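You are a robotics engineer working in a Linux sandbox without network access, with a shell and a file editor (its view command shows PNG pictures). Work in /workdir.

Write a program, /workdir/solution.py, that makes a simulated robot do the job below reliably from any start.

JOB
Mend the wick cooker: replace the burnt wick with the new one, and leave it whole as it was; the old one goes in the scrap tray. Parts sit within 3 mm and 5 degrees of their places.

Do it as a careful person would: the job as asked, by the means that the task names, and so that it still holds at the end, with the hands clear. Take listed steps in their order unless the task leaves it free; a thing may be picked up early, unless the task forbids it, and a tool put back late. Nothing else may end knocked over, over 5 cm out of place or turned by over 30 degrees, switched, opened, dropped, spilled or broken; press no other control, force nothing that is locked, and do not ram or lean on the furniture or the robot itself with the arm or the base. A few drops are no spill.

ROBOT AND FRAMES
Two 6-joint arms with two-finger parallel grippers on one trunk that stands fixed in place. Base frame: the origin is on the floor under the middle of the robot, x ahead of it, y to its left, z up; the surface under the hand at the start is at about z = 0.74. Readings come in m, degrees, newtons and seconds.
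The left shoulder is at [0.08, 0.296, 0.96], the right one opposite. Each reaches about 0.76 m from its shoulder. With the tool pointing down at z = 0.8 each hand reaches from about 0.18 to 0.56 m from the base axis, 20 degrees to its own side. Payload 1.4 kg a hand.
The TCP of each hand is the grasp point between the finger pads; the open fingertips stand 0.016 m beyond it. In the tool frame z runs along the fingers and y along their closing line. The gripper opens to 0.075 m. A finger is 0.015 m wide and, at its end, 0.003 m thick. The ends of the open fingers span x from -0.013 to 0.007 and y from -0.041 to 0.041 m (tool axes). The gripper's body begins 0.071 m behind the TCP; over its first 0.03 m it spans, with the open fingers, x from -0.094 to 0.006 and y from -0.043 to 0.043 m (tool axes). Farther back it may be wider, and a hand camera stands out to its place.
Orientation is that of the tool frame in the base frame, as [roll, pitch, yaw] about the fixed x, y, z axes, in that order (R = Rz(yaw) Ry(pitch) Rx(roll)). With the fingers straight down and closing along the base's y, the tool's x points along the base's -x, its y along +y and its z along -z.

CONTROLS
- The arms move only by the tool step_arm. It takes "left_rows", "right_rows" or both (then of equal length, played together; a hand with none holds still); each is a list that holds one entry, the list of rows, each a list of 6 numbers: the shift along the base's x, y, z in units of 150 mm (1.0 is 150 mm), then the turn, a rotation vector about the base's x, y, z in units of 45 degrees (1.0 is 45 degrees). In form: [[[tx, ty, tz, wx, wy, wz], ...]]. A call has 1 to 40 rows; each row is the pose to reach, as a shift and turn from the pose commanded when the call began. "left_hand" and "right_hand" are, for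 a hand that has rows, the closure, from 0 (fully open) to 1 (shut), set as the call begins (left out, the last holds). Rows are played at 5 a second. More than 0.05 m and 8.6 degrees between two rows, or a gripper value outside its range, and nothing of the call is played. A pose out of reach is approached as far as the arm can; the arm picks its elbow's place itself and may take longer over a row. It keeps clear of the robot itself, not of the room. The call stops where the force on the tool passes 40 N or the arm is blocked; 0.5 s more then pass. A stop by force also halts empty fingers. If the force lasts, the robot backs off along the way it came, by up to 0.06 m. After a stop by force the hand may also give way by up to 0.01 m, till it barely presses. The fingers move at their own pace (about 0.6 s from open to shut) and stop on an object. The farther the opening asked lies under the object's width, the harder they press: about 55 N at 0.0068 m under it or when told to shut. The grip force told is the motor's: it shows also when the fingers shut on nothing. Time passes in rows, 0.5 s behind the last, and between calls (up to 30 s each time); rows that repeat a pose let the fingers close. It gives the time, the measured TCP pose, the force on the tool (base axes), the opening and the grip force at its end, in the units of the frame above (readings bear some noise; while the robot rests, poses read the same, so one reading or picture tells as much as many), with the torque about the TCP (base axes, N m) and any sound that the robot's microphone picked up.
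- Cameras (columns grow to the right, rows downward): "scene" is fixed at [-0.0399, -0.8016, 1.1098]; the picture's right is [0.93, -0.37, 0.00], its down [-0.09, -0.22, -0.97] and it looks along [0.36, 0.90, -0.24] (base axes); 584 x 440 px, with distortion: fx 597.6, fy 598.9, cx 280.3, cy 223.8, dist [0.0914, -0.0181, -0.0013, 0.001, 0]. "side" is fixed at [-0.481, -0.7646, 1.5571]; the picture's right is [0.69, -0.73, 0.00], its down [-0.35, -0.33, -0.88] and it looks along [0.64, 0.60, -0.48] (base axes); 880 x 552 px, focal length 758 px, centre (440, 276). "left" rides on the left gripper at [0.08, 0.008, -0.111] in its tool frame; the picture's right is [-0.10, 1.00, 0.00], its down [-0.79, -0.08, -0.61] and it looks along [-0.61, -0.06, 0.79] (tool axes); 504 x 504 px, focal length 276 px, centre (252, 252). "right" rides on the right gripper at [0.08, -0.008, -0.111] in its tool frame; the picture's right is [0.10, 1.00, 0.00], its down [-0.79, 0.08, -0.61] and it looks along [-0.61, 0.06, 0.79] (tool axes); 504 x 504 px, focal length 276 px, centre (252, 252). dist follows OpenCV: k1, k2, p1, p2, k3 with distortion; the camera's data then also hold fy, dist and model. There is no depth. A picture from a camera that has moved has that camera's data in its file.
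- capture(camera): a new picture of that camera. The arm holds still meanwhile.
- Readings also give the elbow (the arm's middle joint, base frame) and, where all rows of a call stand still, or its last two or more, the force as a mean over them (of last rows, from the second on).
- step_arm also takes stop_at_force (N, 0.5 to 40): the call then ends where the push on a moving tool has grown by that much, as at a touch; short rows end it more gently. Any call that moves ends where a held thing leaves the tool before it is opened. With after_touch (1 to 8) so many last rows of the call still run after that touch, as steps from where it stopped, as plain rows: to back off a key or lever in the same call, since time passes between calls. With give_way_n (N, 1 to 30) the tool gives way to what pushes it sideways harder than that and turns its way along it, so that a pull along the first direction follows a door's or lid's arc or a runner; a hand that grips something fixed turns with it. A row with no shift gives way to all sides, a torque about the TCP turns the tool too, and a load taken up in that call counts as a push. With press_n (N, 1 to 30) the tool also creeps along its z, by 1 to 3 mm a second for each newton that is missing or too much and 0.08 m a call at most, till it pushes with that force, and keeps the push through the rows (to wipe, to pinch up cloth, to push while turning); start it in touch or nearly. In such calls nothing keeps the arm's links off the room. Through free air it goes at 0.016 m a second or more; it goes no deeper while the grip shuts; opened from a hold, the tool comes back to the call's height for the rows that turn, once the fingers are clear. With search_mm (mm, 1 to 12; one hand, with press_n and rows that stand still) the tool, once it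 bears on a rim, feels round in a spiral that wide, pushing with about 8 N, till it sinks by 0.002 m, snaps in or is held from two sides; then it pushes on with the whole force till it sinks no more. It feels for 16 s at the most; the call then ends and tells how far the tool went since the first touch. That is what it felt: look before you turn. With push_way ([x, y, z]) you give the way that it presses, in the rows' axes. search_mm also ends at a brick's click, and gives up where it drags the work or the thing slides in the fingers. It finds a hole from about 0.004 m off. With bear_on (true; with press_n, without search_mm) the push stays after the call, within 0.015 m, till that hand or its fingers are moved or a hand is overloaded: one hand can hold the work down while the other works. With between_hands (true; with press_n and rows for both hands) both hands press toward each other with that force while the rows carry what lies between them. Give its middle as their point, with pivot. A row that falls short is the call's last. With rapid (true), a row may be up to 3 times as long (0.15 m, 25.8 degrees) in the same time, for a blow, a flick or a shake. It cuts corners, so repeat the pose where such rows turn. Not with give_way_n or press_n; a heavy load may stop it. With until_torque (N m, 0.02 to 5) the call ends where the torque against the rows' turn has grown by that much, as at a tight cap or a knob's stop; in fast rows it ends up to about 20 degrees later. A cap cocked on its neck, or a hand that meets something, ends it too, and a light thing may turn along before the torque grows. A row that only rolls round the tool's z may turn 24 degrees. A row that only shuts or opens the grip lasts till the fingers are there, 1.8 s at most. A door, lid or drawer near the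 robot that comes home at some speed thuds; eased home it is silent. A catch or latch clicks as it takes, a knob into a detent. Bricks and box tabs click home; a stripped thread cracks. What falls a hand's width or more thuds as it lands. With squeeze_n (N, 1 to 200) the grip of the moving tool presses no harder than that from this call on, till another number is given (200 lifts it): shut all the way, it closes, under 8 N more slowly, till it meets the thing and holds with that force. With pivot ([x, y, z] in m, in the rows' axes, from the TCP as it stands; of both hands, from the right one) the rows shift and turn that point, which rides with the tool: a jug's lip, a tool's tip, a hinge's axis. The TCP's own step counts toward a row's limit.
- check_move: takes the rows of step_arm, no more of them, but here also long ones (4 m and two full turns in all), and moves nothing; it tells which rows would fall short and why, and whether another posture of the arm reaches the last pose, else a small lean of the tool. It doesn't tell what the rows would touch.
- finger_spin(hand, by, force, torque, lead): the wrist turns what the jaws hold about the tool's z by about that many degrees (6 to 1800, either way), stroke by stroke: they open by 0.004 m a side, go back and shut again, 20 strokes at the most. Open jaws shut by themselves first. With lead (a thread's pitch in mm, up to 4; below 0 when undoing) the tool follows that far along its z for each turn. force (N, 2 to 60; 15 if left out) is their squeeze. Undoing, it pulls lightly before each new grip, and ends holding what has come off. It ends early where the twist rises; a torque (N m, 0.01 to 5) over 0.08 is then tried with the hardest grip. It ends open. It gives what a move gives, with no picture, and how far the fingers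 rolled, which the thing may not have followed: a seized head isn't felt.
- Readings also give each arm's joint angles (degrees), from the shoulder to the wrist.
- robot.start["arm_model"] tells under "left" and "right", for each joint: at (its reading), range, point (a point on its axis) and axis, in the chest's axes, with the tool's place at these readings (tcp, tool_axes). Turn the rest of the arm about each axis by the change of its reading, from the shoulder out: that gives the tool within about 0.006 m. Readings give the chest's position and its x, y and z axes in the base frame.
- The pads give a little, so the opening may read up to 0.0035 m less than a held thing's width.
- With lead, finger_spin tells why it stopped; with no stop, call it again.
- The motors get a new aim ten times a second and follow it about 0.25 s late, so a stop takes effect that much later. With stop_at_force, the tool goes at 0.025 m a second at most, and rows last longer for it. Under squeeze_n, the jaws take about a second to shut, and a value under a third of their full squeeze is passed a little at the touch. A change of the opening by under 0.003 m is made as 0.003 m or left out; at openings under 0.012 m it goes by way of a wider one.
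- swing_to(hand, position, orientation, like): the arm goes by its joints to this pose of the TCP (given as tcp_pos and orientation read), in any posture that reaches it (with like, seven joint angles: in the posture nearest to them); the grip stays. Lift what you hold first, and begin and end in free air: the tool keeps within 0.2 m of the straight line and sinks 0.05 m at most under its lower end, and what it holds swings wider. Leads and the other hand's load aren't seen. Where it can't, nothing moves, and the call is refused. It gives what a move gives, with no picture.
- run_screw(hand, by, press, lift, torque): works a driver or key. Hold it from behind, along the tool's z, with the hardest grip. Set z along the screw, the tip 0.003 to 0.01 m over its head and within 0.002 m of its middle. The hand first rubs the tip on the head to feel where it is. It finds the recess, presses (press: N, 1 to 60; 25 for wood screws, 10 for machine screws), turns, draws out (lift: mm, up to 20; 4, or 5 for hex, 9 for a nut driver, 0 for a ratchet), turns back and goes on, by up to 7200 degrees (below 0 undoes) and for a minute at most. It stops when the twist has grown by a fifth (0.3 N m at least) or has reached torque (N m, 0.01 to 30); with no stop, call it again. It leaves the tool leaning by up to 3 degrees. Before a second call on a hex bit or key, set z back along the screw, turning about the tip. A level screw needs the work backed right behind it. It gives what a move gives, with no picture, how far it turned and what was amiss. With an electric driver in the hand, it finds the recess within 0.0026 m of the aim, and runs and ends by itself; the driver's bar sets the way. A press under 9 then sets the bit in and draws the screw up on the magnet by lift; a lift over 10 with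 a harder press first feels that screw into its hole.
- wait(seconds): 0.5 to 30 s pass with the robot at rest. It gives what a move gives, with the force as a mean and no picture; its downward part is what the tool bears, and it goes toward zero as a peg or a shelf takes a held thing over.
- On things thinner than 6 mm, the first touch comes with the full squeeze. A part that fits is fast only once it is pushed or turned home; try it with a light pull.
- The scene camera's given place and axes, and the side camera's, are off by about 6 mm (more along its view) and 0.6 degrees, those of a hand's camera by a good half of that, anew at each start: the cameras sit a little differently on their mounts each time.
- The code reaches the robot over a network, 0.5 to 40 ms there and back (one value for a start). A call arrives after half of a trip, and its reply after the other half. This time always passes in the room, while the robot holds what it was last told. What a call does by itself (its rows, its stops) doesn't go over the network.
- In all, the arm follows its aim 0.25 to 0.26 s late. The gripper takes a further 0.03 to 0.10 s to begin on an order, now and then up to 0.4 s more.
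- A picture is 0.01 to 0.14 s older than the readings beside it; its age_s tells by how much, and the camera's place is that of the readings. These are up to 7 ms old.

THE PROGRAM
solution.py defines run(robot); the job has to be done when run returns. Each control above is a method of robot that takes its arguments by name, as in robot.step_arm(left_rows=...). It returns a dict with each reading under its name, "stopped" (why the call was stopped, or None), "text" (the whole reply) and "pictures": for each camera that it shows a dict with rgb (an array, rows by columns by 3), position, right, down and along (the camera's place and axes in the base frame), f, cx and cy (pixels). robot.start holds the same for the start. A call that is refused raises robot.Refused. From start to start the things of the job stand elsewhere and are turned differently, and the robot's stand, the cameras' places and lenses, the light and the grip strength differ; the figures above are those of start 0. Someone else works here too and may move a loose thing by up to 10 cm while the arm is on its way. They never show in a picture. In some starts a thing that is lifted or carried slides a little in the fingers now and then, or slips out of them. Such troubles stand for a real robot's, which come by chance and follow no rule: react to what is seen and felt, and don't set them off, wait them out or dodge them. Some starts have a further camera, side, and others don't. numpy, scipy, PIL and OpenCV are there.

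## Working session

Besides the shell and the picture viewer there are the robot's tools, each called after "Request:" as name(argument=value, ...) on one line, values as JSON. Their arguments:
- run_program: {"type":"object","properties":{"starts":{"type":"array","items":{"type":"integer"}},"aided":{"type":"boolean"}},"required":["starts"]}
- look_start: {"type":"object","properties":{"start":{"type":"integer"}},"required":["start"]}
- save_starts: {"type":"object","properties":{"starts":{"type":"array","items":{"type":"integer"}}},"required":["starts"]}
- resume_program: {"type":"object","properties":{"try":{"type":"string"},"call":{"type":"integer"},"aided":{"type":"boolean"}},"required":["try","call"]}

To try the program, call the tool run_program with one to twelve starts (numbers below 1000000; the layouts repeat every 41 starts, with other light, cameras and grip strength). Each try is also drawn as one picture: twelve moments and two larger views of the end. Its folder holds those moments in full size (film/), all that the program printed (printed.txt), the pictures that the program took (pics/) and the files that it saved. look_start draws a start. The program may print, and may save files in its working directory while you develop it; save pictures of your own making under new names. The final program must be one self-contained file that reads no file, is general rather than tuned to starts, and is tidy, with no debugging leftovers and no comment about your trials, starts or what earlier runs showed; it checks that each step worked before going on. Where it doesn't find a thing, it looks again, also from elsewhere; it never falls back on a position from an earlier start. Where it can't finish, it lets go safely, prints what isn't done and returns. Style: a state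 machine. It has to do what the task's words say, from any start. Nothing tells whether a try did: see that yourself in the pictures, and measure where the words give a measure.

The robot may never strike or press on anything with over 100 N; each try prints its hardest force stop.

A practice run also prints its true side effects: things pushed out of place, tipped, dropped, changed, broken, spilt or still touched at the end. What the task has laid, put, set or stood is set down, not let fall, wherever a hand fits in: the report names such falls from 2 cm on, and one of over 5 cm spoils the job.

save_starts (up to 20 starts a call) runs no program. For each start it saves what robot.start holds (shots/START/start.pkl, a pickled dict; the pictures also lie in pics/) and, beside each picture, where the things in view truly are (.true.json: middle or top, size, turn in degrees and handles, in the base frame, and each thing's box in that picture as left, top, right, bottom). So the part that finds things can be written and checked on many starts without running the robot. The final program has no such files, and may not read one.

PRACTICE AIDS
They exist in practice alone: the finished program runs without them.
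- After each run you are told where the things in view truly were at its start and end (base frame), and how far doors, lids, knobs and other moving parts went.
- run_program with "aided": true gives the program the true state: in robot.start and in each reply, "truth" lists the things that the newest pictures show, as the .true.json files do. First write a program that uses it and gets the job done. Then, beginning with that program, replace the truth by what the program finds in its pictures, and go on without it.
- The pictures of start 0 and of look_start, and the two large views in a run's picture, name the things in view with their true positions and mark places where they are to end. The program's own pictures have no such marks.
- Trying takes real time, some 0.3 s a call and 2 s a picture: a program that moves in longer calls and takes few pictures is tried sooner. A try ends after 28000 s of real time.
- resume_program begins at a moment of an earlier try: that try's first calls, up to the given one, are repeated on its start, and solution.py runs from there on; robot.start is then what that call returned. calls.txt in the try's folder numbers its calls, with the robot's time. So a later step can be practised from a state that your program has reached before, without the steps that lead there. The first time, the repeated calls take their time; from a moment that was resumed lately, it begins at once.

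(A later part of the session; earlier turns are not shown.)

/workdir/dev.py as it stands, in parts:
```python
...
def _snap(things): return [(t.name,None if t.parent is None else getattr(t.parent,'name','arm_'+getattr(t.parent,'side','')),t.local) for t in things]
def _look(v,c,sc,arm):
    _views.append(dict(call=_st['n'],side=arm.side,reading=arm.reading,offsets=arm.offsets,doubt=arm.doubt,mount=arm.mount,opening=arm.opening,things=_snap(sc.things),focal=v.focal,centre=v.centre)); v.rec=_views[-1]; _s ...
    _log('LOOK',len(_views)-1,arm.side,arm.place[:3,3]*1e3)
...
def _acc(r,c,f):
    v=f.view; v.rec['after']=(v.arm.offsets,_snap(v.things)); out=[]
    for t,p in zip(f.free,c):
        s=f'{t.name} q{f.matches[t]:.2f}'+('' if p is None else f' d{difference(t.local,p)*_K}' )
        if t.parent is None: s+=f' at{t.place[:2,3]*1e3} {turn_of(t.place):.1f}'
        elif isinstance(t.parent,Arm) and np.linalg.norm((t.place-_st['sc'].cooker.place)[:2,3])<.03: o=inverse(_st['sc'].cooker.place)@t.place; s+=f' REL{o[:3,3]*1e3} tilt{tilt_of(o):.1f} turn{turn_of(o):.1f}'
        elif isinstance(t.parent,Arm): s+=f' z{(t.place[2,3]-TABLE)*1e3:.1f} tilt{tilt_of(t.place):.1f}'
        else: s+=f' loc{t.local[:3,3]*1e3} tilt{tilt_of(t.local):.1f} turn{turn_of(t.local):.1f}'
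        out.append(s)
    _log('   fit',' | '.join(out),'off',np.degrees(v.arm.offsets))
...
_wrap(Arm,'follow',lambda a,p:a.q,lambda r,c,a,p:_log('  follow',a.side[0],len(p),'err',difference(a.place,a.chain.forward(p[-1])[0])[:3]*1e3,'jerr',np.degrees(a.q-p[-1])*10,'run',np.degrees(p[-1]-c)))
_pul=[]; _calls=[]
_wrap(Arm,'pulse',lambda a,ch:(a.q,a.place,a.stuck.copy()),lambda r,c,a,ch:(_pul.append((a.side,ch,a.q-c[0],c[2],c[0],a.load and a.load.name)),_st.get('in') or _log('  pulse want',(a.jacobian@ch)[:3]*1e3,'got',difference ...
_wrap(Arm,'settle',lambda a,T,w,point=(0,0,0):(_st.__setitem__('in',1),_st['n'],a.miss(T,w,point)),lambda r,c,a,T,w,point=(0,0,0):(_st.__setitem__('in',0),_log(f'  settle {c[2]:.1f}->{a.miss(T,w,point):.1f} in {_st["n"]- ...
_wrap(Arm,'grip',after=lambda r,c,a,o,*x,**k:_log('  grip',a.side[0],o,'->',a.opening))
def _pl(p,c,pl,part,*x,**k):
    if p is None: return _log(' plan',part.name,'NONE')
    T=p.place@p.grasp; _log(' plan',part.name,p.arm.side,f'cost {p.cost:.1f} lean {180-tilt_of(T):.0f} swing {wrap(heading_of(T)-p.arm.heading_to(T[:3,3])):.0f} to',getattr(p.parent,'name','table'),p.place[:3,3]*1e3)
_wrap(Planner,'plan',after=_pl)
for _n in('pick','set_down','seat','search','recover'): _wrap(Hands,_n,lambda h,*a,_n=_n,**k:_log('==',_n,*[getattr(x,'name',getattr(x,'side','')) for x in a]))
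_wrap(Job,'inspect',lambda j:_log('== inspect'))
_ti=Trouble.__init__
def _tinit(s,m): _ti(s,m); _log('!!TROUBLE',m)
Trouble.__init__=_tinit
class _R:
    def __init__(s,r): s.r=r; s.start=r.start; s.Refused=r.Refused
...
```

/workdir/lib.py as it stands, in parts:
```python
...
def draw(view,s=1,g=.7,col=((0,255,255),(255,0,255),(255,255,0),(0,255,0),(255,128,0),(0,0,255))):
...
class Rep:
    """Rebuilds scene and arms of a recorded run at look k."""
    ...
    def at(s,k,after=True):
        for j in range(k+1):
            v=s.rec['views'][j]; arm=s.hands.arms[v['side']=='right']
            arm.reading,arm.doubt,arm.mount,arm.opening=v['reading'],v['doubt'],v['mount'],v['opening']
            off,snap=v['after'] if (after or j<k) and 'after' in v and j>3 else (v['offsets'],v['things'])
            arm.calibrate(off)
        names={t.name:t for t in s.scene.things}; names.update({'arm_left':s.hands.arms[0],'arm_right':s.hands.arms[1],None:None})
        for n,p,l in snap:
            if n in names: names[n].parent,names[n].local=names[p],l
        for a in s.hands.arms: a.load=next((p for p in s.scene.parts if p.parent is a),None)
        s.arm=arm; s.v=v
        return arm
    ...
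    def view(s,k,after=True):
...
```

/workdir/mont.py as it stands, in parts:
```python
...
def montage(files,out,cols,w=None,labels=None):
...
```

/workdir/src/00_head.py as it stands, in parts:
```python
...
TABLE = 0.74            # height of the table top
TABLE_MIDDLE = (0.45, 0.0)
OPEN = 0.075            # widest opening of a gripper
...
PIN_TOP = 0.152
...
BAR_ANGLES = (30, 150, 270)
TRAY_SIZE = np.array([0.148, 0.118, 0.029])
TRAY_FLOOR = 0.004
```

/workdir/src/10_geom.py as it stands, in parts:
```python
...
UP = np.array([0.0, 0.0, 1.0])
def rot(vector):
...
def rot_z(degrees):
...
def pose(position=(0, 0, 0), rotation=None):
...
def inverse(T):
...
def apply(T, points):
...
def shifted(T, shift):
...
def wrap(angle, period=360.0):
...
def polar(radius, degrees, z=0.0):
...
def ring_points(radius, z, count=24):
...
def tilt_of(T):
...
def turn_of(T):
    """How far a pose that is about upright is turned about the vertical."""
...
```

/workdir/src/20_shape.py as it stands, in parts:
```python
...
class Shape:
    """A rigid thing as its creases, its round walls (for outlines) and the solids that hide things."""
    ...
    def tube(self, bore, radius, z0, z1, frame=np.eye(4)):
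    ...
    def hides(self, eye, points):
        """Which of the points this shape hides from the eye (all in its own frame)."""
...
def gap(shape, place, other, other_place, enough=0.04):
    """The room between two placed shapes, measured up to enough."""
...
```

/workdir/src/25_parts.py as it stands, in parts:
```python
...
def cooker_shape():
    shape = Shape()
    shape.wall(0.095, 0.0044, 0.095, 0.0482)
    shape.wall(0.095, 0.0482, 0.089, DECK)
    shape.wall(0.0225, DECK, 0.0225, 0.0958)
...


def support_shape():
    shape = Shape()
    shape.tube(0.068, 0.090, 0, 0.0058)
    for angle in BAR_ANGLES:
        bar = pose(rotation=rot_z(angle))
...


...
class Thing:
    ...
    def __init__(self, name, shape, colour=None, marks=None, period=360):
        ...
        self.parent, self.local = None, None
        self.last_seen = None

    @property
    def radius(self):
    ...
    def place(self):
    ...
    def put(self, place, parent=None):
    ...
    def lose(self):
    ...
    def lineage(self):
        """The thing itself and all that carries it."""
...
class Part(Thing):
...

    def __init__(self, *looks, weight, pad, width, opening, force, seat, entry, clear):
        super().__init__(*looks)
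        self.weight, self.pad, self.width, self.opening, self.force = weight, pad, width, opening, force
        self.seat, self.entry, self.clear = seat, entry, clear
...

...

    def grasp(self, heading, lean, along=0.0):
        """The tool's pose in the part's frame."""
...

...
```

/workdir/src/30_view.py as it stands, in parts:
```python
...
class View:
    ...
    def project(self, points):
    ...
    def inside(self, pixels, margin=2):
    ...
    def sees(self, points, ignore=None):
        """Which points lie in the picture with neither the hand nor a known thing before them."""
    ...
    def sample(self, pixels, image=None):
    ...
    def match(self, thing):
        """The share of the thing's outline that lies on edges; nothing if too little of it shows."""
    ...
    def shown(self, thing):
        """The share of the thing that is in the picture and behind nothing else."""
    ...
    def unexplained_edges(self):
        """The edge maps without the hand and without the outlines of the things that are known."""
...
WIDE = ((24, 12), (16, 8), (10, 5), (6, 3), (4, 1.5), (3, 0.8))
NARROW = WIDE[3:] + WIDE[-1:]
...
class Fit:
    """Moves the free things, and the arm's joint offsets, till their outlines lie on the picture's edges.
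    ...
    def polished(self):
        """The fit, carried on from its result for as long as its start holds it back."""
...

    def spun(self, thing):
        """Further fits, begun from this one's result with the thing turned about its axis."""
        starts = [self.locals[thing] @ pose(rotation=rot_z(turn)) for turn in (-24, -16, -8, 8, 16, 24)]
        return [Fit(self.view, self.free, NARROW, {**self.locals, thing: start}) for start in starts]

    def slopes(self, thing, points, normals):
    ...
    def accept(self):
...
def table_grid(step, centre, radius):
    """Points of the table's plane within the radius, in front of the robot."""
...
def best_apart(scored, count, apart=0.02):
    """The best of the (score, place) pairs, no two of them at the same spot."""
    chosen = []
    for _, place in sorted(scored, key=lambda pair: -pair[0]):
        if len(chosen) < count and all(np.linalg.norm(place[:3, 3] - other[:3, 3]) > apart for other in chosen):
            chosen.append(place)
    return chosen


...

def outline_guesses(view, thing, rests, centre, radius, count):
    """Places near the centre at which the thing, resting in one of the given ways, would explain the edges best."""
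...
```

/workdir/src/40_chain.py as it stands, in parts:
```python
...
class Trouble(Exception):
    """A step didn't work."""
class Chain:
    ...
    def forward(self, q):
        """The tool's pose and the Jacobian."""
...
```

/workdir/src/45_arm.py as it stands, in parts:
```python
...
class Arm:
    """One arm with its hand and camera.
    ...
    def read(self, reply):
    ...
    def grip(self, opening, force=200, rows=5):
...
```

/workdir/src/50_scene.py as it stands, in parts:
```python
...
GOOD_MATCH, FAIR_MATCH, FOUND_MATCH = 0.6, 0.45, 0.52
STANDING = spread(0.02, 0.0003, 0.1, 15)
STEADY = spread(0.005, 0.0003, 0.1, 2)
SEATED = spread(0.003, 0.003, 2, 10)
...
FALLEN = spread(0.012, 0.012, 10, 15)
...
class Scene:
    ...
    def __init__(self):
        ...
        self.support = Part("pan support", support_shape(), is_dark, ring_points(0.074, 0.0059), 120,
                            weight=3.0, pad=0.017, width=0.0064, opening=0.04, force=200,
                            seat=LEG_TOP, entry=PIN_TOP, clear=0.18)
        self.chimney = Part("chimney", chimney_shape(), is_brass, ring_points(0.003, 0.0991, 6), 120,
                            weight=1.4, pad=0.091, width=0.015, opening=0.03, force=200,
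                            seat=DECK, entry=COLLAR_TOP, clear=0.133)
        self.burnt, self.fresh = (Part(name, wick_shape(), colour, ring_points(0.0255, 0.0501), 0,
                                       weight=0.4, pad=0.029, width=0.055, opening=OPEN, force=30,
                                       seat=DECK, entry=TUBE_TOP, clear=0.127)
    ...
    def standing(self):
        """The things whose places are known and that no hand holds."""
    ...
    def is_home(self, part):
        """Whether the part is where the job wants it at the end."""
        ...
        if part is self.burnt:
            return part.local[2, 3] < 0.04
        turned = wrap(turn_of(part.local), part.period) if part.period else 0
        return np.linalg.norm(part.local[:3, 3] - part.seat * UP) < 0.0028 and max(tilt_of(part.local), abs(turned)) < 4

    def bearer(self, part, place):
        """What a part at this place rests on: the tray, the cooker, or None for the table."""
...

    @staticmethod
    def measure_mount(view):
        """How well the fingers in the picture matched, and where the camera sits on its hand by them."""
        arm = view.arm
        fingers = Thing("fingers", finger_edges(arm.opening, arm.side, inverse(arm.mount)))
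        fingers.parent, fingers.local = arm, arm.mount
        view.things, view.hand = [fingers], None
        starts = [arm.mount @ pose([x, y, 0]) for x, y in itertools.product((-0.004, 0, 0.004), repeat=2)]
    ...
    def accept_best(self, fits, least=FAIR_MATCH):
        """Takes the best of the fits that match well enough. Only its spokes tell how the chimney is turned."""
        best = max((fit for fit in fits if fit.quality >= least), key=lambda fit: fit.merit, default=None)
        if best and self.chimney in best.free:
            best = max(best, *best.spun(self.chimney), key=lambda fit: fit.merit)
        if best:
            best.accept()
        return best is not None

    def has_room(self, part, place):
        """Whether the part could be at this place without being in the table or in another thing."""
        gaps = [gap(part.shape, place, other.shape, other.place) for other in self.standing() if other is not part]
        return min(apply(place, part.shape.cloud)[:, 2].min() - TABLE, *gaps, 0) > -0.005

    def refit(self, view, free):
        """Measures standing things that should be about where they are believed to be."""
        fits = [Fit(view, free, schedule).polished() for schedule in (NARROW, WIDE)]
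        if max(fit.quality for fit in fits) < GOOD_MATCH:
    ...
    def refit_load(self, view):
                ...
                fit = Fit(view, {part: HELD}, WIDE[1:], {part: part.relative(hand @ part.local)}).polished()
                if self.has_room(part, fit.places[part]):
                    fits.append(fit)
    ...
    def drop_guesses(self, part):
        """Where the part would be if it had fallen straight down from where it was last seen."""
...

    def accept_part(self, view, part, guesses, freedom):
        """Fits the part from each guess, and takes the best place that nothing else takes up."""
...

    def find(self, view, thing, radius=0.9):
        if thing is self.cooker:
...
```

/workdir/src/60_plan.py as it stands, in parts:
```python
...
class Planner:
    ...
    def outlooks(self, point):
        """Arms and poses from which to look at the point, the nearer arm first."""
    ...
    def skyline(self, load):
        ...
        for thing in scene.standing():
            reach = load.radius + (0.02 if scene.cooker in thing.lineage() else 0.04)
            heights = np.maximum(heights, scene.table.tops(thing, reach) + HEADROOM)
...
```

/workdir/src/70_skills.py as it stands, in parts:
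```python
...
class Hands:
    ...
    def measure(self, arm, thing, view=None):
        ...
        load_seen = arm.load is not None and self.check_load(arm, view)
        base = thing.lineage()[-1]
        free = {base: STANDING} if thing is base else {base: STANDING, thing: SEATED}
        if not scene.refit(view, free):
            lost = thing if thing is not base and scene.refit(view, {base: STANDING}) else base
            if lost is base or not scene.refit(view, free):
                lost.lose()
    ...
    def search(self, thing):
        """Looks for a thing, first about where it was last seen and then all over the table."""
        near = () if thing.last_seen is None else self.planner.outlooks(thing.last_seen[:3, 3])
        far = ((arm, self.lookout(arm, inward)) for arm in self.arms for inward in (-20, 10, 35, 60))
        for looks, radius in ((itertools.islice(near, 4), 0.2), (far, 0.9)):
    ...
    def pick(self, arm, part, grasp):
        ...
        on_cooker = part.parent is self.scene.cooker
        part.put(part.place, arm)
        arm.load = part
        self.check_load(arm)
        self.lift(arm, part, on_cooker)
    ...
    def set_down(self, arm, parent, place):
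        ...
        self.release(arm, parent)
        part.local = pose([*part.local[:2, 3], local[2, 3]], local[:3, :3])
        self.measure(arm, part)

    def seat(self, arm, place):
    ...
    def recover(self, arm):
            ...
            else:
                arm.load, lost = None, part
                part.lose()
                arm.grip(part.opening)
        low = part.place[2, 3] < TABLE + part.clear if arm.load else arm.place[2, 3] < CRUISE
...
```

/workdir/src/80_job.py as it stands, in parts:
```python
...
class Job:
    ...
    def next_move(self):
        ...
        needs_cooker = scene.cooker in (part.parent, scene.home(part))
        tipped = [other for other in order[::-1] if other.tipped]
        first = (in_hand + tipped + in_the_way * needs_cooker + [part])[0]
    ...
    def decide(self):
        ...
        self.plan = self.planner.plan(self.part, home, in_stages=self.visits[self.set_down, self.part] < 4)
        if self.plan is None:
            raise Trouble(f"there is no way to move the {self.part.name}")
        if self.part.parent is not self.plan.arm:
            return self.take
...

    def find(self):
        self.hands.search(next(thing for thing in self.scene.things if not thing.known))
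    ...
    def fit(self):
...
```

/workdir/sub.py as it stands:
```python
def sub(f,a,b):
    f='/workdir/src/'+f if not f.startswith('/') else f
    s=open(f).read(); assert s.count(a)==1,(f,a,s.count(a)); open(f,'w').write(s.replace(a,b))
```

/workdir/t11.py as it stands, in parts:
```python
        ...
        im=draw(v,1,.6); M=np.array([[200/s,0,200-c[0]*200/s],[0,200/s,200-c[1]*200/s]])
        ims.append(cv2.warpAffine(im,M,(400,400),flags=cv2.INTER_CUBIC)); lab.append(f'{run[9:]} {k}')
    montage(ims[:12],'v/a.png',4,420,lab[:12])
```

View /workdir/v/a.png

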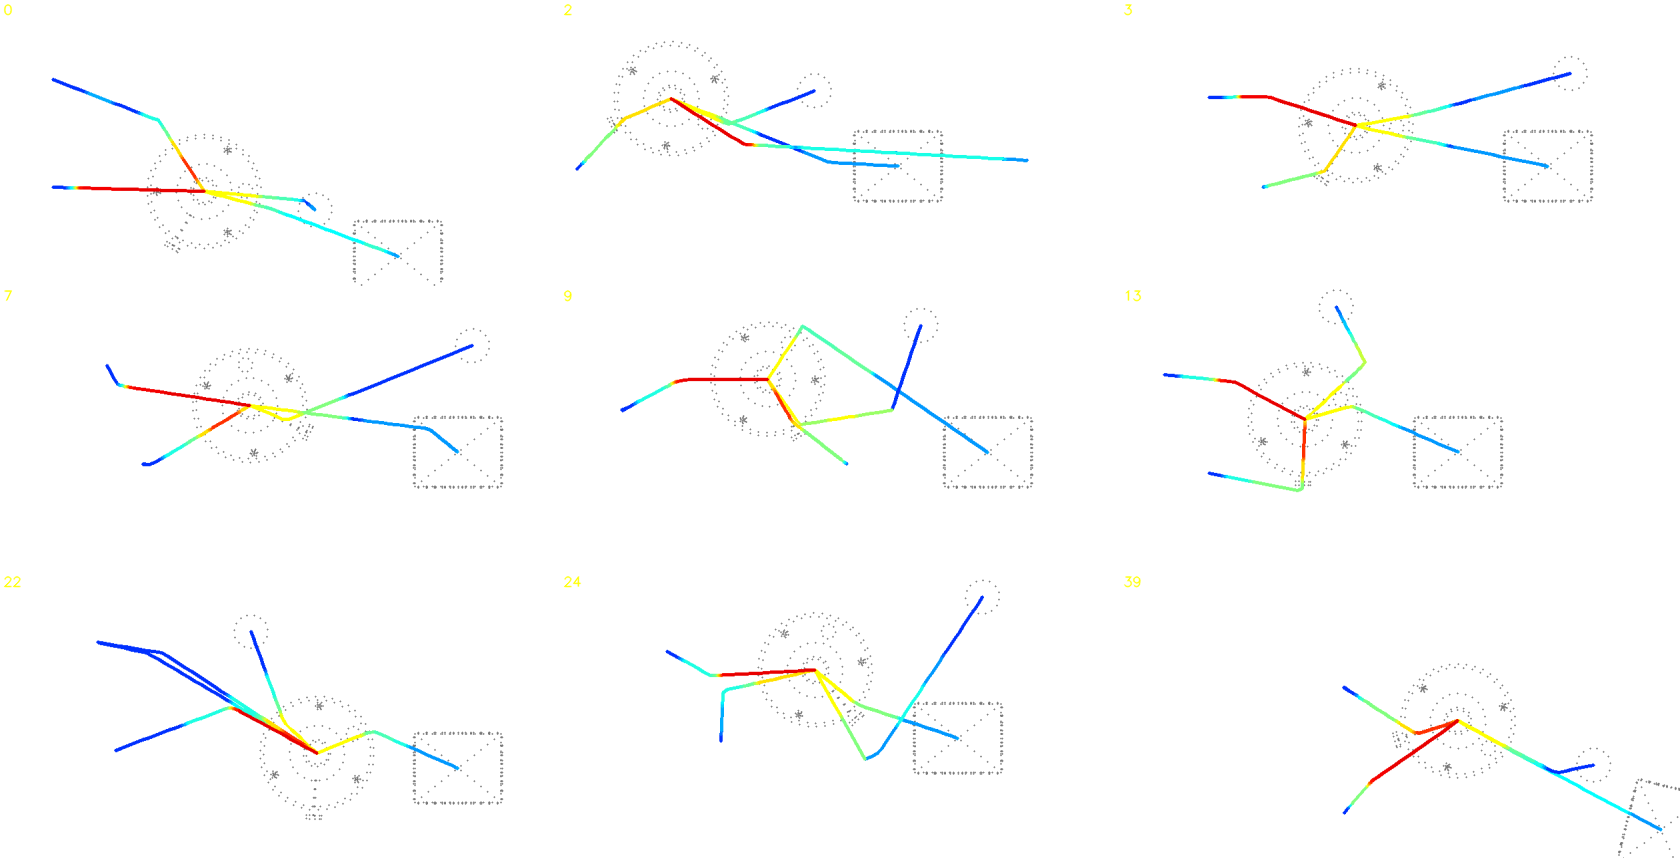

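```bash
cd /workdir && cat > t16.py <<'E'
from lib import *
import re,os
for d in sorted(sum((glob.glob(f'runs/{p}*') for p in sys.argv[1:]),[])):
    run=os.path.basename(d); r=Rep(run); out=[]; want=False
    for l in open(d+'/log.txt'):
        if '== seat' in l: want=True
        m=re.search(r'LOOK (\d+)',l)
        if m and want:
            want=False; arm=r.at(int(m.group(1)),True)
            if arm.load and r.scene.cooker.known:
                o=inverse(r.scene.cooker.place)@arm.load.place; out.append(f'{arm.load.name[:3]} {np.hypot(*o[:2,3])*1e3:4.0f} z{o[2,3]*1e3:.0f}')
    print(run,' | '.join(out))
E
python3 t16.py 013 014
```

```text
013_start124 new    2 z123 | chi    2 z128 | pan    4 z179
013_start132 new    6 z116 | chi    1 z130 | pan    1 z179
013_start147 new    1 z123 | chi    4 z124 | pan    2 z174
013_start162 new    4 z119 | chi    7 z123 | pan    5 z178
013_start166 new    5 z123 | chi    4 z125 | pan    2 z179
013_start177 new    1 z117 | chi    0 z129 | pan    2 z180
014_start212 
014_start215 
014_start216 new    3 z121 | chi    1 z128 | pan    3 z180
014_start217 new    4 z122 | chi    3 z128 | pan    3 z175 | chi    1 z127 | pan    1 z179
014_start221 new    3 z122 | chi    1 z130 | pan    1 z178
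014_start227 new   10 z118 | chi    3 z124 | pan    4 z173
014_start228 new    2 z121 | chi    0 z126 | pan    2 z177
014_start231 new    3 z123 | chi    2 z127 | pan    4 z180
014_start232 new    3 z126 | chi    2 z128 | pan    5 z176
014_start234 new    5 z123 | chi    4 z122 | pan    2 z178
014_start235 new    3 z117 | chi    4 z123 | pan    2 z176
014_start238 new    3 z123 | chi    5 z126 | pan    4 z178
```

```bash
cd /workdir && python3 - <<'E'
from sub import sub
sub('60_plan.py','(0.02 if scene.cooker in thing.lineage() else 0.04)','(0.014 if scene.cooker in thing.lineage() else 0.04)')
E
cat > t17.py <<'E'
from lib import *
import re,os
FLIP=pose([0,0,.05],rot([np.pi,0,0])); ims=[];lab=[]
for d in sorted(sum((glob.glob(f'runs/{p}*') for p in sys.argv[1:]),[])):
    run=os.path.basename(d); r=Rep(run); out=[]; look=None; seen=0
    for l in open(d+'/log.txt'):
        m=re.search(r'LOOK (\d+)',l)
        if m: look=int(m.group(1))
        if 'fit new wick' in l and ' at[' in l and seen<2:
            seen+=1
            v=r.view(look,True); w=r.scene.fresh
            if not w.known: continue
            a=Fit(v,{w:FALLEN},NARROW); b=Fit(v,{w:FALLEN},NARROW,{w:w.local@FLIP})
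            def br(z):
                m=apply(w.place,ring_points(.0281,z)); m=m[v.sees(m)]; return np.median(v.sample(v.project(m)).mean(-1)) if len(m) else np.nan
            out.append(f'd{np.linalg.norm(w.place[:3,3]-v.eye):.2f} up{a.score:.2f} fl{b.score:.2f} r{br(.043)/br(.007):.2f} {br(.043)/br(.014):.2f}')
            if seen==2:
                c=v.project(apply(w.place,[0,0,.025])); v.things=[]; M=np.array([[2,0,140-c[0]*2],[0,2,140-c[1]*2]]); ims.append(cv2.warpAffine(draw(v,1,.8),M,(280,280))); lab.append(run[9:])
    print(run,' | '.join(out))
montage(ims[:12],'v/a.png',6,280,lab[:12])
E
python3 t17.py 013 014; grep -n -A12 "== inspect" runs/014_start217/log.txt | sed 's/ off \[.*//; s/ jerr .*//' | cut -c1-220 | head -14; grep -B3 "== pick" runs/014_start217/log.txt | grep "chimney q" | sed 's/ off \[.*//' | cut -c1-250
```

```text
013_start124 d0.55 up0.69 fl0.60 r1.67 1.52 | d0.21 up0.67 fl0.46 r1.38 1.26
013_start132 d0.65 up0.70 fl0.67 r1.71 1.55 | d0.41 up0.85 fl0.72 r1.86 1.51
013_start147 d0.70 up0.67 fl0.64 r1.77 1.60 | d0.20 up0.78 fl0.58 r1.54 1.37
013_start162 d0.66 up0.74 fl0.61 r1.82 1.62 | d0.21 up0.73 fl0.57 r2.12 1.72
013_start166 d0.53 up0.68 fl0.57 r1.72 1.54 | d0.21 up0.73 fl0.57 r1.50 1.35
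013_start177 d0.74 up0.72 fl0.65 r1.67 1.51 | d0.19 up0.70 fl0.51 r1.37 1.28
014_start212 d0.55 up0.80 fl0.65 r1.61 1.43
014_start215 d0.72 up0.76 fl0.68 r1.82 1.59
014_start216 d0.58 up0.59 fl0.51 r1.78 1.57 | d0.19 up0.65 fl0.48 r1.45 1.34
014_start217 d0.61 up0.62 fl0.59 r1.74 1.51 | d0.48 up0.75 fl0.64 r2.10 1.77
014_start221 d0.61 up0.65 fl0.64 r1.70 1.53 | d0.18 up0.69 fl0.46 r1.60 1.44
014_start227 d0.59 up0.77 fl0.64 r1.81 1.59 | d0.58 up0.77 fl0.66 r1.89 1.59
014_start228 d0.69 up0.68 fl0.65 r1.63 1.47 | d0.19 up0.76 fl0.53 r1.55 1.37
014_start231 d0.66 up0.62 fl0.58 r1.81 1.66 | d0.20 up0.85 fl0.65 r1.73 1.57
014_start232 d0.62 up0.71 fl0.65 r1.51 1.43 | d0.21 up0.63 fl0.54 r1.62 1.44
014_start234 d0.64 up0.71 fl0.61 r1.79 1.56 | d0.19 up0.73 fl0.51 r1.32 1.29
014_start235 d0.64 up0.68 fl0.61 r1.64 1.51 | d0.43 up0.78 fl0.64 r2.14 1.68
014_start238 d0.62 up0.62 fl0.60 r1.69 1.57 | d0.20 up0.76 fl0.56 r1.80 1.44
374:[238 396s] == inspect
375-[239 399s]   follow l 7 err [-0.7 -0.1 -2.6]
376-[240 399s] LOOK 78 left [360.6 185.4 1037.5]
377-[240 399s]    fit cooker q0.69 d[-0.6 0.7 0.0 0.0 0.0 -0.4] at[411.9 180.1] -59.2 | pan support q0.68 d[0.0 0.0 -0.5 0.5 0.2 0.2] loc[-0.2 -0.3 139.5] tilt0.4 turn0.2
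378-[240 399s]    fit cooker q0.69 d[-0.0 -0.0 0.0 0.0 -0.0 -0.0] at[411.9 180.1] -59.2 | chimney q0.62 d[-1.0 -1.4 0.7 -0.8 0.5 -0.1] loc[-1.7 -2.4 56.1] tilt1.0 turn-0.1
379-[241 404s]   follow l 11 err [-1.9 -2.3 -3.6]
380-[242 404s] LOOK 79 left [223.9 -96.6 980.2]
381-[242 404s]    fit scrap tray q0.80 d[2.7 2.8 0.0 0.0 -0.0 -0.3] at[300.2 -225.2] 90.6 | burnt wick q0.67 d[-1.1 -0.9 -2.4 0.2 -0.8 -0.0] loc[-3.6 -2.3 0.4] tilt0.8 turn144.6
382-[242 404s]  plan pan support left cost 1.8 lean 20 swing 0 to table [410.0 430.0 740.0]
383-[242 404s] == pick left pan support 
384-[243 408s]   follow l 12 err [1.4 1.1 -0.1]
385-[244 410s]   grip l 0.04 -> 0.0396
386-[245 410s] LOOK 80 left [429.5 172.0 959.8]
--
[73 131s]    fit chimney q0.70 d[0.9 1.9 0.0 -0.0 0.0 -0.1] at[275.3 44.1] -110.0
[204 346s]    fit cooker q0.78 d[-1.1 -0.4 0.0 0.0 0.0 -0.2] at[412.8 179.3] -58.8 | chimney q0.72 d[-0.7 -1.0 0.5 -0.1 0.0 0.1] loc[-0.7 -1.0 55.5] tilt0.2 turn0.1
[302 494s]    fit cooker q0.75 d[0.0 -0.1 -0.0 0.0 -0.0 -0.1] at[412.2 178.6] -59.3 | chimney q0.72 d[-0.8 -1.0 0.3 -0.2 0.0 -0.0] loc[-0.8 -1.0 55.3] tilt0.2 turn0.1
```

View /workdir/v/a.png

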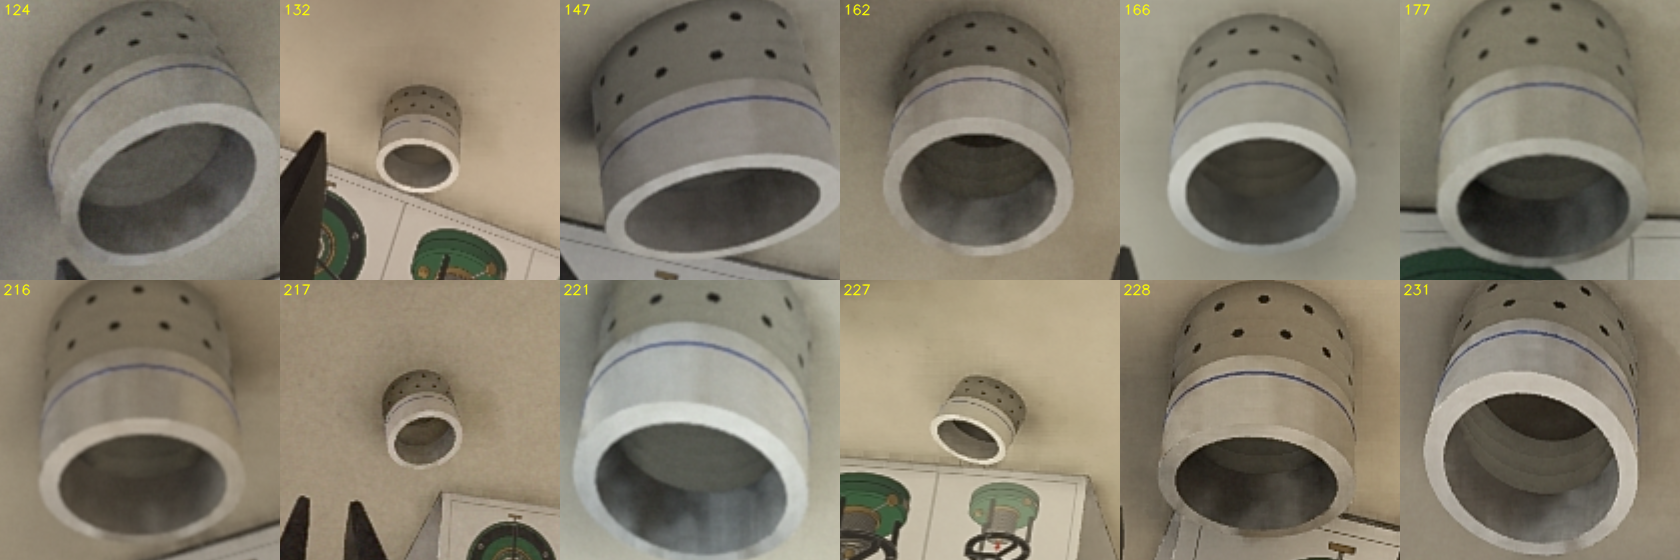

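```bash
cd /workdir && python3 - <<'E'
from sub import sub
sub('25_parts.py','''def support_shape():
    shape = Shape()
    shape.tube(0.068, 0.090, 0, 0.0058)
''','''def tube_shape(bore, radius, height):
    shape = Shape()
    shape.tube(bore, radius, 0, height)
    return shape


def support_shape():
    shape = tube_shape(*SUPPORT_RING)
''')
sub('25_parts.py','''    shape = Shape()
    shape.tube(0.0353, 0.0391, 0, 0.0795)
''','''    shape = tube_shape(*CHIMNEY_TUBE)
''')
sub('25_parts.py','''    shape = Shape()
    shape.tube(0.0231, 0.028, 0, 0.050)
''','''    shape = tube_shape(*WICK_TUBE)
''')
sub('00_head.py','''TRAY_SIZE =''','''
# The round bodies of its parts: bore, radius and height.
SUPPORT_RING = (0.068, 0.090, 0.0058)
CHIMNEY_TUBE = (0.0353, 0.0391, 0.0795)
WICK_TUBE = (0.0231, 0.028, 0.050)

TRAY_SIZE =''')
sub('25_parts.py','''    def __init__(self, *looks, weight, pad, width, opening, force, seat, entry, clear):
        super().__init__(*looks)
''','''    def __init__(self, *looks, body, weight, pad, width, opening, force, seat, entry, clear):
        super().__init__(*looks)
        self.body, self.end_for_end = tube_shape(*body), pose(body[2] * UP, rot([np.pi, 0, 0]))
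''')
sub('25_parts.py','''    def grasp(self, heading, lean, along=0.0):''','''    def rests(self, tilts, lifts=(0.0,)):
        """Poses of the body over a spot of the table: tilted in every direction, with its lowest point so high."""
        step, rests = 0.8 / np.hypot(self.radius, self.top / 2), []
        for tilt, lift in itertools.product(tilts, lifts):
            count = max(1, round(360 * np.sin(np.radians(tilt)) / min(step, 15)))
            for k in range(count):
                turn = rot(polar(np.radians(tilt), 360 * k / count))
                cloud = self.body.cloud @ turn.T
                if lift + np.ptp(cloud[:, 2]) / 2 < PIN_TOP + 0.02:
                    rests.append(pose([*-cloud.mean(axis=0)[:2], lift - cloud[:, 2].min()], turn))
        return rests

    def grasp(self, heading, lean, along=0.0):''')
sub('50_scene.py','weight=3.0,','body=SUPPORT_RING, weight=3.0,')
sub('50_scene.py','weight=1.4,','body=CHIMNEY_TUBE, weight=1.4,')
sub('50_scene.py','weight=0.4,','body=WICK_TUBE, weight=0.4,')
sub('30_view.py','''    """The best of the (score, place) pairs, no two of them at the same spot."""
    chosen = []
    for _, place in sorted(scored, key=lambda pair: -pair[0]):
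        if len(chosen) < count and all(np.linalg.norm(place[:3, 3] - other[:3, 3]) > apart for other in chosen):
            chosen.append(place)
    return chosen
''','''    """The best of the (score, place) pairs, no two of them at the same spot and tilted alike."""
    chosen = []
    for _, place in sorted(scored, key=lambda pair: -pair[0]):
        if len(chosen) < count and all(np.linalg.norm((place - other)[:3, 2:] * [0.05, 1]) > apart for other in chosen):
            chosen.append(place)
    return chosen
''')
s=open('src/30_view.py').read()
a=s.index('def outline_guesses')
s=s[:a]+'''def outline_guesses(view, shape, rests, centre, radius, count):
    """Places near the centre at which the shape, resting in one of the given ways, would explain the edges best."""
    ticks = np.linspace(-0.048, 0.048, 25)
    shifts = np.array([[x, y, 0] for x in ticks for y in ticks])
    lens = np.array([[view.focal, 0, 0], [0, view.focal, 0], [*view.centre + 0.5, 1]])
    to_picture = (view.camera[:3, :3] @ lens).astype(np.float32)
    offsets = (shifts @ to_picture).astype(np.float32).T[:, :, None]
    edges, scored = np.pad(view.unexplained_edges(), ((0, 0), (0, 1), (0, 1))), []
    spots = table_grid(0.096, centre, radius)
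    for spot, rest in itertools.product(spots[view.inside(view.project(spots), -60)], rests):
        place = shifted(rest, spot)
        eye = apply(inverse(place), view.eye)
        points, tangents = shape.edges(eye)
        facing = np.flatnonzero(~shape.hides(eye, points))
        facing = facing[::1 + len(facing) // 120]
        points, ahead = apply(place, points[facing]), apply(place, points[facing] + 1e-4 * tangents[facing])
        along = view.project(ahead) - view.project(points)
        ways = np.round(np.arctan2(-along[:, 0], along[:, 1]) * 8 / np.pi).astype(int) % 8
        x, y, depth = offsets + ((points - view.eye).astype(np.float32) @ to_picture).T[:, None]
        columns, rows = (np.clip(value / depth, -1, size).astype(int) for value, size in ((x, view.width), (y, view.height)))
        scores = edges[ways, rows, columns].mean(axis=1)
        scored.append((scores.max(), shifted(place, shifts[scores.argmax()])))
    return best_apart(scored, count)


'''
open('src/30_view.py','w').write(s)

s=open('src/50_scene.py').read()
a=s.index('    def accept_part'); b=s.index('    def find(self')
s=s[:a]+'''    def guesses(self, view, part, radius):
        """Guesses in batches, each with its freedom: under where the part was, upright, lying, propped on the cooker."""
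        lost = part.last_seen is not None
        centre = part.last_seen[:3, 3] if lost else TABLE_MIDDLE

        def batch(rests, around, reach, count):
            places = outline_guesses(view, part.body, rests, around, reach, 6 * count)
            places = [place for place in places if self.overlap(part, place, part.body) < 0.015][:count]
            if part is self.support:
                return [place @ pose(rotation=rot_z(turn)) for place in places for turn in range(0, 120, 15)]
            ends = [place @ end for place in places for end in (np.eye(4), part.end_for_end)]
            return [place for place in ends if place[2, 2] > -0.7 or lost and not part.period]

        if lost:
            yield self.drop_guesses(part), FALLEN
        yield batch(part.rests([0]), centre, radius, 4), STANDING
        if lost and part is not self.support:
            yield batch(part.rests([90]), centre, radius, 6), FALLEN
        if lost and self.cooker.known and view.shown(self.cooker) > 0.5:
            rests = part.rests(np.linspace(0, 90, 10 if part is self.support else 7), np.arange(0, PIN_TOP, 0.0275))
            yield batch(rests, self.cooker.place[:3, 3], 0.12, 6), FALLEN

    def find_part(self, view, part, radius):
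        """Looks for the part within the radius of where it was last seen. It has to rest on something."""
        found = []
        for guesses, freedom in self.guesses(view, part, radius):
            fits = [Fit(view, {part: freedom}, WIDE[1:], {part: guess}).polished() for guess in guesses]
            found += [fit for fit in fits if fit.quality > FAIR_MATCH and fit.shown > 0.5 and not fit.miscoloured
                      and -0.008 < self.overlap(part, fit.places[part]) < 0.006]
            if any(fit.quality > GOOD_MATCH + 0.05 for fit in found):
                break
        if not self.accept_best(found, FOUND_MATCH):
            return False
        place = part.place
        if part.period and part.last_seen is not None:
            turned = turn_of(inverse(part.last_seen) @ place)
            place = place @ pose(rotation=rot_z(wrap(turned, part.period) - turned))
        part.put(place, self.bearer(part, place))
        return True

'''+s[b:]
open('src/50_scene.py','w').write(s)
sub('50_scene.py','''    def has_room(self, part, place):
        """Whether the part could be at this place without being in the table or in another thing."""
        gaps = [gap(part.shape, place, other.shape, other.place) for other in self.standing() if other is not part]
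        return min(apply(place, part.shape.cloud)[:, 2].min() - TABLE, *gaps, 0) > -0.005
''','''    def overlap(self, part, place, shape=None):
        """How deep the part would be in the table or in another thing at this place; below 0 if it would float."""
        shape = shape or part.shape
        gaps = [gap(shape, place, other.shape, other.place) for other in self.standing() if other is not part]
        return -min([apply(place, shape.cloud)[:, 2].min() - TABLE, *gaps])
''')
sub('50_scene.py','if self.has_room(part, fit.places[part]):','if self.overlap(part, fit.places[part]) < 0.005:')
sub('50_scene.py','''        return np.linalg.norm(part.local[:3, 3] - part.seat * UP) < 0.0028 and max(tilt_of(part.local), abs(turned)) < 4
''','''        offset = np.linalg.norm((part.local[:3, 3] - part.seat * UP) / [0.005, 0.005, 0.003])
        return offset < 1 and max(tilt_of(part.local), abs(turned)) < 4
''')
E
cat > t18.py <<'E'
from lib import *
# t18.py run:part:k,k ...   finds the lost part in recorded views
ims=[];lab=[]
for a in sys.argv[1:]:
    run,name,ks=a.split(':'); r=Rep(run); part=getattr(r.scene,name)
    ks=list(map(int,ks.split(',')))
    last=None
    for k in range(ks[0],-1,-1):
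        r.at(k,False)
        if part.known: last=part.place; break
    for k in ks:
        v=r.view(k,False); part.parent,part.local=None,None; part.last_seen=r.v.get('last',{}).get(part.name,last)
        t=time.time(); ok=r.scene.find(v,part,.2)
        print(run,k,ok,f'{time.time()-t:.0f}s',*((f'q{v.match(part):.2f}',part.place[:3,3]*1e3,f'tilt{tilt_of(part.place):.0f} ov{r.scene.overlap(part,part.place)*1e3:.0f}',getattr(part.parent,'name',None)) if ok else ()),flush=True)
        ims.append(draw(v,2,.55)); lab.append(f'{run[9:]} {k}')
montage(ims,'v/a.png',min(4,len(ims)),min(1680//min(4,len(ims)),600),lab)
E
python3 t18.py 014_start215:support:14,15,16,17,18,19,20,21
```

```text
014_start215 14 False 16s
014_start215 15 True 19s q0.63 [457.67 205.06 815.99] tilt61 ov3 cooker
014_start215 16 False 2s
014_start215 17 False 2s
014_start215 18 True 18s q0.69 [455.75 206.31 815.09] tilt61 ov3 cooker
014_start215 19 True 15s q0.62 [452.88 208.75 812.3 ] tilt60 ov6 cooker
014_start215 20 False 16s
014_start215 21 True 17s q0.59 [458.19 202.99 817.32] tilt61 ov2 cooker
```

View /workdir/v/a.png

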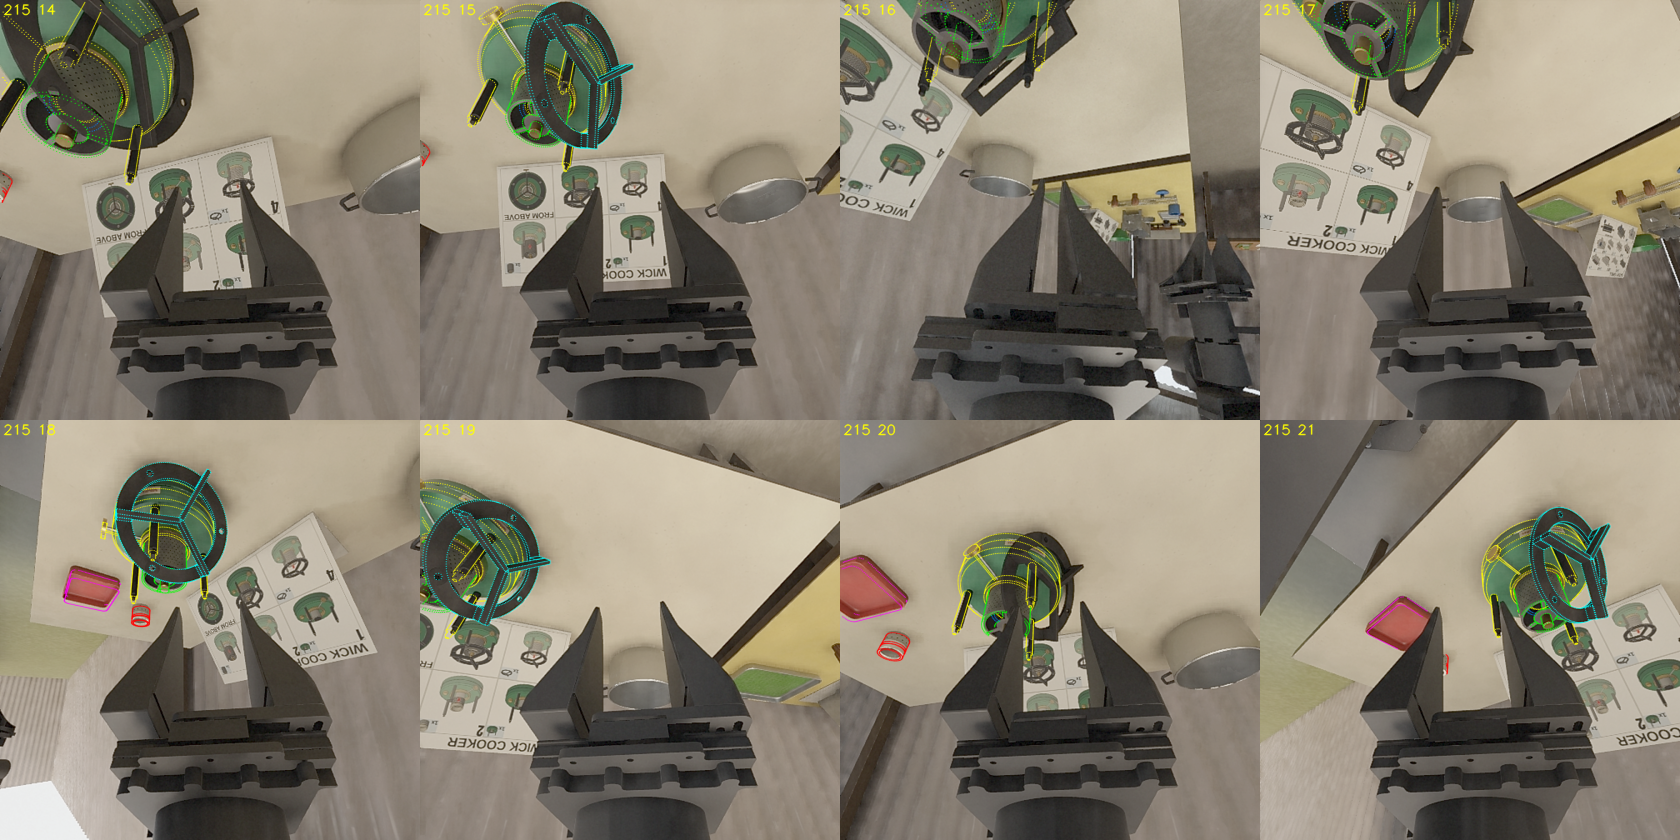

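```bash
cd /workdir && python3 - <<'E'
from sub import sub
sub('25_parts.py','''        self.last_seen = None

''','''        self.last_seen, self.fallen = None, False

''')
sub('50_scene.py','''            return part.local[2, 3] < 0.04
''','''            return not part.fallen
''')
sub('50_scene.py','''    def bearer(self''','''    @staticmethod
    def freedoms(thing):
        """How far the thing and what carries it may be from where they are believed to be."""
        return {link: FALLEN if link.fallen else STANDING if link.parent is None else SEATED
                for link in thing.lineage()[::-1]}

    def bearer(self''')
sub('50_scene.py','''        """Takes the best of the fits that match well enough. Only its spokes tell how the chimney is turned."""
        best = max((fit for fit in fits if fit.quality >= least), key=lambda fit: fit.merit, default=None)
        if best and self.chimney in best.free:
            best = max(best, *best.spun(self.chimney), key=lambda fit: fit.merit)
        if best:
            best.accept()
        return best is not None
''','''        """Takes the best of the fits that match well enough.

        Only its spokes tell how the chimney is turned, and only its stripe which end of a fallen wick is up."""
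        best = max((fit for fit in fits if fit.quality >= least), key=lambda fit: fit.merit, default=None)
        if best is None:
            return False
        for part in best.free:
            if part is self.chimney:
                spun = (best.varied(part, pose(rotation=rot_z(turn))) for turn in (-24, -16, -8, 8, 16, 24))
                best = max(best, *spun, key=lambda fit: fit.merit)
            elif part.fallen and not part.period:
                flipped = best.varied(part, part.end_for_end)
                best = flipped if flipped.score > best.score + 0.03 else best
        best.accept()
        return True
''')
sub('30_view.py','''    def spun(self, thing):
        """Further fits, begun from this one's result with the thing turned about its axis."""
        starts = [self.locals[thing] @ pose(rotation=rot_z(turn)) for turn in (-24, -16, -8, 8, 16, 24)]
        return [Fit(self.view, self.free, NARROW, {**self.locals, thing: start}) for start in starts]
''','''    def varied(self, thing, change):
        """A further fit, begun from this one's result with the thing turned in its own frame."""
        return Fit(self.view, self.free, NARROW, {**self.locals, thing: self.locals[thing] @ change})
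''')
sub('50_scene.py','''        found = []
        for guesses''','''        if part.last_seen is not None and self.cooker.known and view.shown(self.cooker) > 0.5:
            self.refit(view, {self.cooker: STEADY})
        found = []
        for guesses''')
sub('50_scene.py','''        part.put(place, self.bearer(part, place))
''','''        part.put(place, self.bearer(part, place))
        part.fallen |= part.parent is not None or tilt_of(place) > 0.5 or abs(place[2, 3] - TABLE) > 0.001
''')
sub('70_skills.py','''        base = thing.lineage()[-1]
        free = {base: STANDING} if thing is base else {base: STANDING, thing: SEATED}
        if not scene.refit(view, free):
            lost = thing if thing is not base and scene.refit(view, {base: STANDING}) else base
''','''        base, free = thing.lineage()[-1], scene.freedoms(thing)
        if not scene.refit(view, free):
            lost = thing if thing is not base and scene.refit(view, scene.freedoms(base)) else base
''')
sub('70_skills.py','''        near = () if thing.last_seen is None else self.planner.outlooks(thing.last_seen[:3, 3])
''','''        near = () if thing.last_seen is None else self.planner.outlooks(np.r_[thing.last_seen[:2, 3], TABLE + 0.04])
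''')
sub('70_skills.py','''        part.put(part.place, arm)
        arm.load = part
''','''        part.put(part.place, arm)
        arm.load, part.fallen = part, False
''')
sub('70_skills.py','''        part.local = pose([*part.local[:2, 3], local[2, 3]], local[:3, :3])
''','''        part.local = pose([*part.local[:2, 3], local[2, 3]], local[:3, :3])
        part.fallen = part.tipped
''')
sub('70_skills.py','''                arm.load, lost = None, part
                part.lose()
''','''                arm.load, lost, part.fallen = None, part, True
                part.lose()
''')
sub('80_job.py','''if other.tipped]''','''if other.tipped and not scene.is_home(other)]''')
sub('80_job.py','''        if self.plan is None:
            raise Trouble(f"there is no way to move the {self.part.name}")
''','''        if self.plan is None:
            return self.reconsider
''')
sub('80_job.py','''    def find(self):''','''    def reconsider(self):
        """No grasp reaches the part: scrap that lies in the tray may stay there, anything else is sought anew."""
        part = self.part
        if part is self.scene.burnt and part.parent is self.scene.tray:
            part.fallen = False
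            return self.decide
        if not isinstance(part.parent, Arm):
            part.lose()
        raise Trouble(f"there is no way to move the {part.name}")

    def find(self):''')
d=open('dev.py').read()
d=d.replace("things=_snap(sc.things),focal","things=_snap(sc.things),last={t.name:t.last_seen for t in sc.things},fallen=[t.name for t in sc.things if t.fallen],focal")
d=d.replace("at{t.place[:2,3]*1e3} {turn_of(t.place):.1f}'","at{t.place[:2,3]*1e3} {turn_of(t.place):.1f}'+(f' z{(t.place[2,3]-TABLE)*1e3:.0f} tilt{tilt_of(t.place):.0f}' if t.fallen or tilt_of(t.place)>1 else '')")
d=d.replace("_pul=[]; _calls=[]",'''_pul=[]; _calls=[]
_DROPS=0; _CHANCE=0.4
_ofollow=Arm.follow
def _follow(a,path):
    if _DROPS and a.load and len(path)>=14 and not a.load.tipped:
        rng=_st.setdefault('rng',np.random.default_rng(int(abs(a.robot.start['left_joint angles'][1]*1e3+a.robot.start['left_wrist_force'][0]*1e4+a.robot.start['right_tcp_pos'][0]*1e5))))
        ck=_st['sc'].cooker.place; feet=np.array([(a.chain.forward(q)[0]@a.load.local)[:3,3] for q in path]); r=np.linalg.norm((feet-ck[:3,3])[:,:2],axis=1)
        w=np.where((r>.015)&(r<.1+a.load.radius),1,.05); w[:2]=0; w[-1]=0
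        if _st.get('drops',0)<_DROPS and rng.random()<_CHANCE and w.max()==1:
            k=rng.choice(len(path),p=w/w.sum()); _st['drops']=_st.get('drops',0)+1
            _ofollow(a,path[:k+1]); msg=f'TEST DROP {a.load.name} r{r[k]*1e3:.0f} z{(feet[k,2]-TABLE)*1e3:.0f}'
            a.grip(min(a.opening+.012,OPEN),rows=2); _ofollow(a,path[k+1:k+4]); raise Trouble(msg)
    _ofollow(a,path)
Arm.follow=_follow''')
open('dev.py','w').write(d)
l=open('lib.py').read()
l=l.replace("        for a in s.hands.arms: a.load=","        for t in s.scene.things: t.last_seen=v.get('last',{}).get(t.name); t.fallen=t.name in v.get('fallen',())\n        for a in s.hands.arms: a.load=")
open('lib.py','w').write(l)
E
sed -i 's/part.parent,part.local=None,None; part.last_seen/part.parent,part.local=None,None; part.fallen=True; part.last_seen/' t18.py
python3 t18.py 014_start212:burnt:30,31,32,33,34,35,36,37,38,39,40,41 | cut -c1-150; grep -n "fit burnt" runs/014_start212/log.txt | tail -1 | cut -c1-150
```

```text
014_start212 30 False 7s
014_start212 31 False 8s
014_start212 32 False 7s
014_start212 33 False 8s
014_start212 34 False 8s
014_start212 35 False 7s
014_start212 36 True 8s q0.53 [679.38  82.36 766.67] tilt56 ov-4 None
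014_start212 37 True 8s q0.56 [663.65 169.13 766.67] tilt87 ov1 None
014_start212 38 False 7s
014_start212 39 False 1s
014_start212 40 False 8s
014_start212 41 True 2s q0.58 [438.68 278.84 770.2 ] tilt62 ov-5 None
370:[206 507s]    fit burnt wick q0.53 at[812.3 116.5] -0.0 off [0.9 0.0 1.1 -0.0 2.5 -0.6]
```

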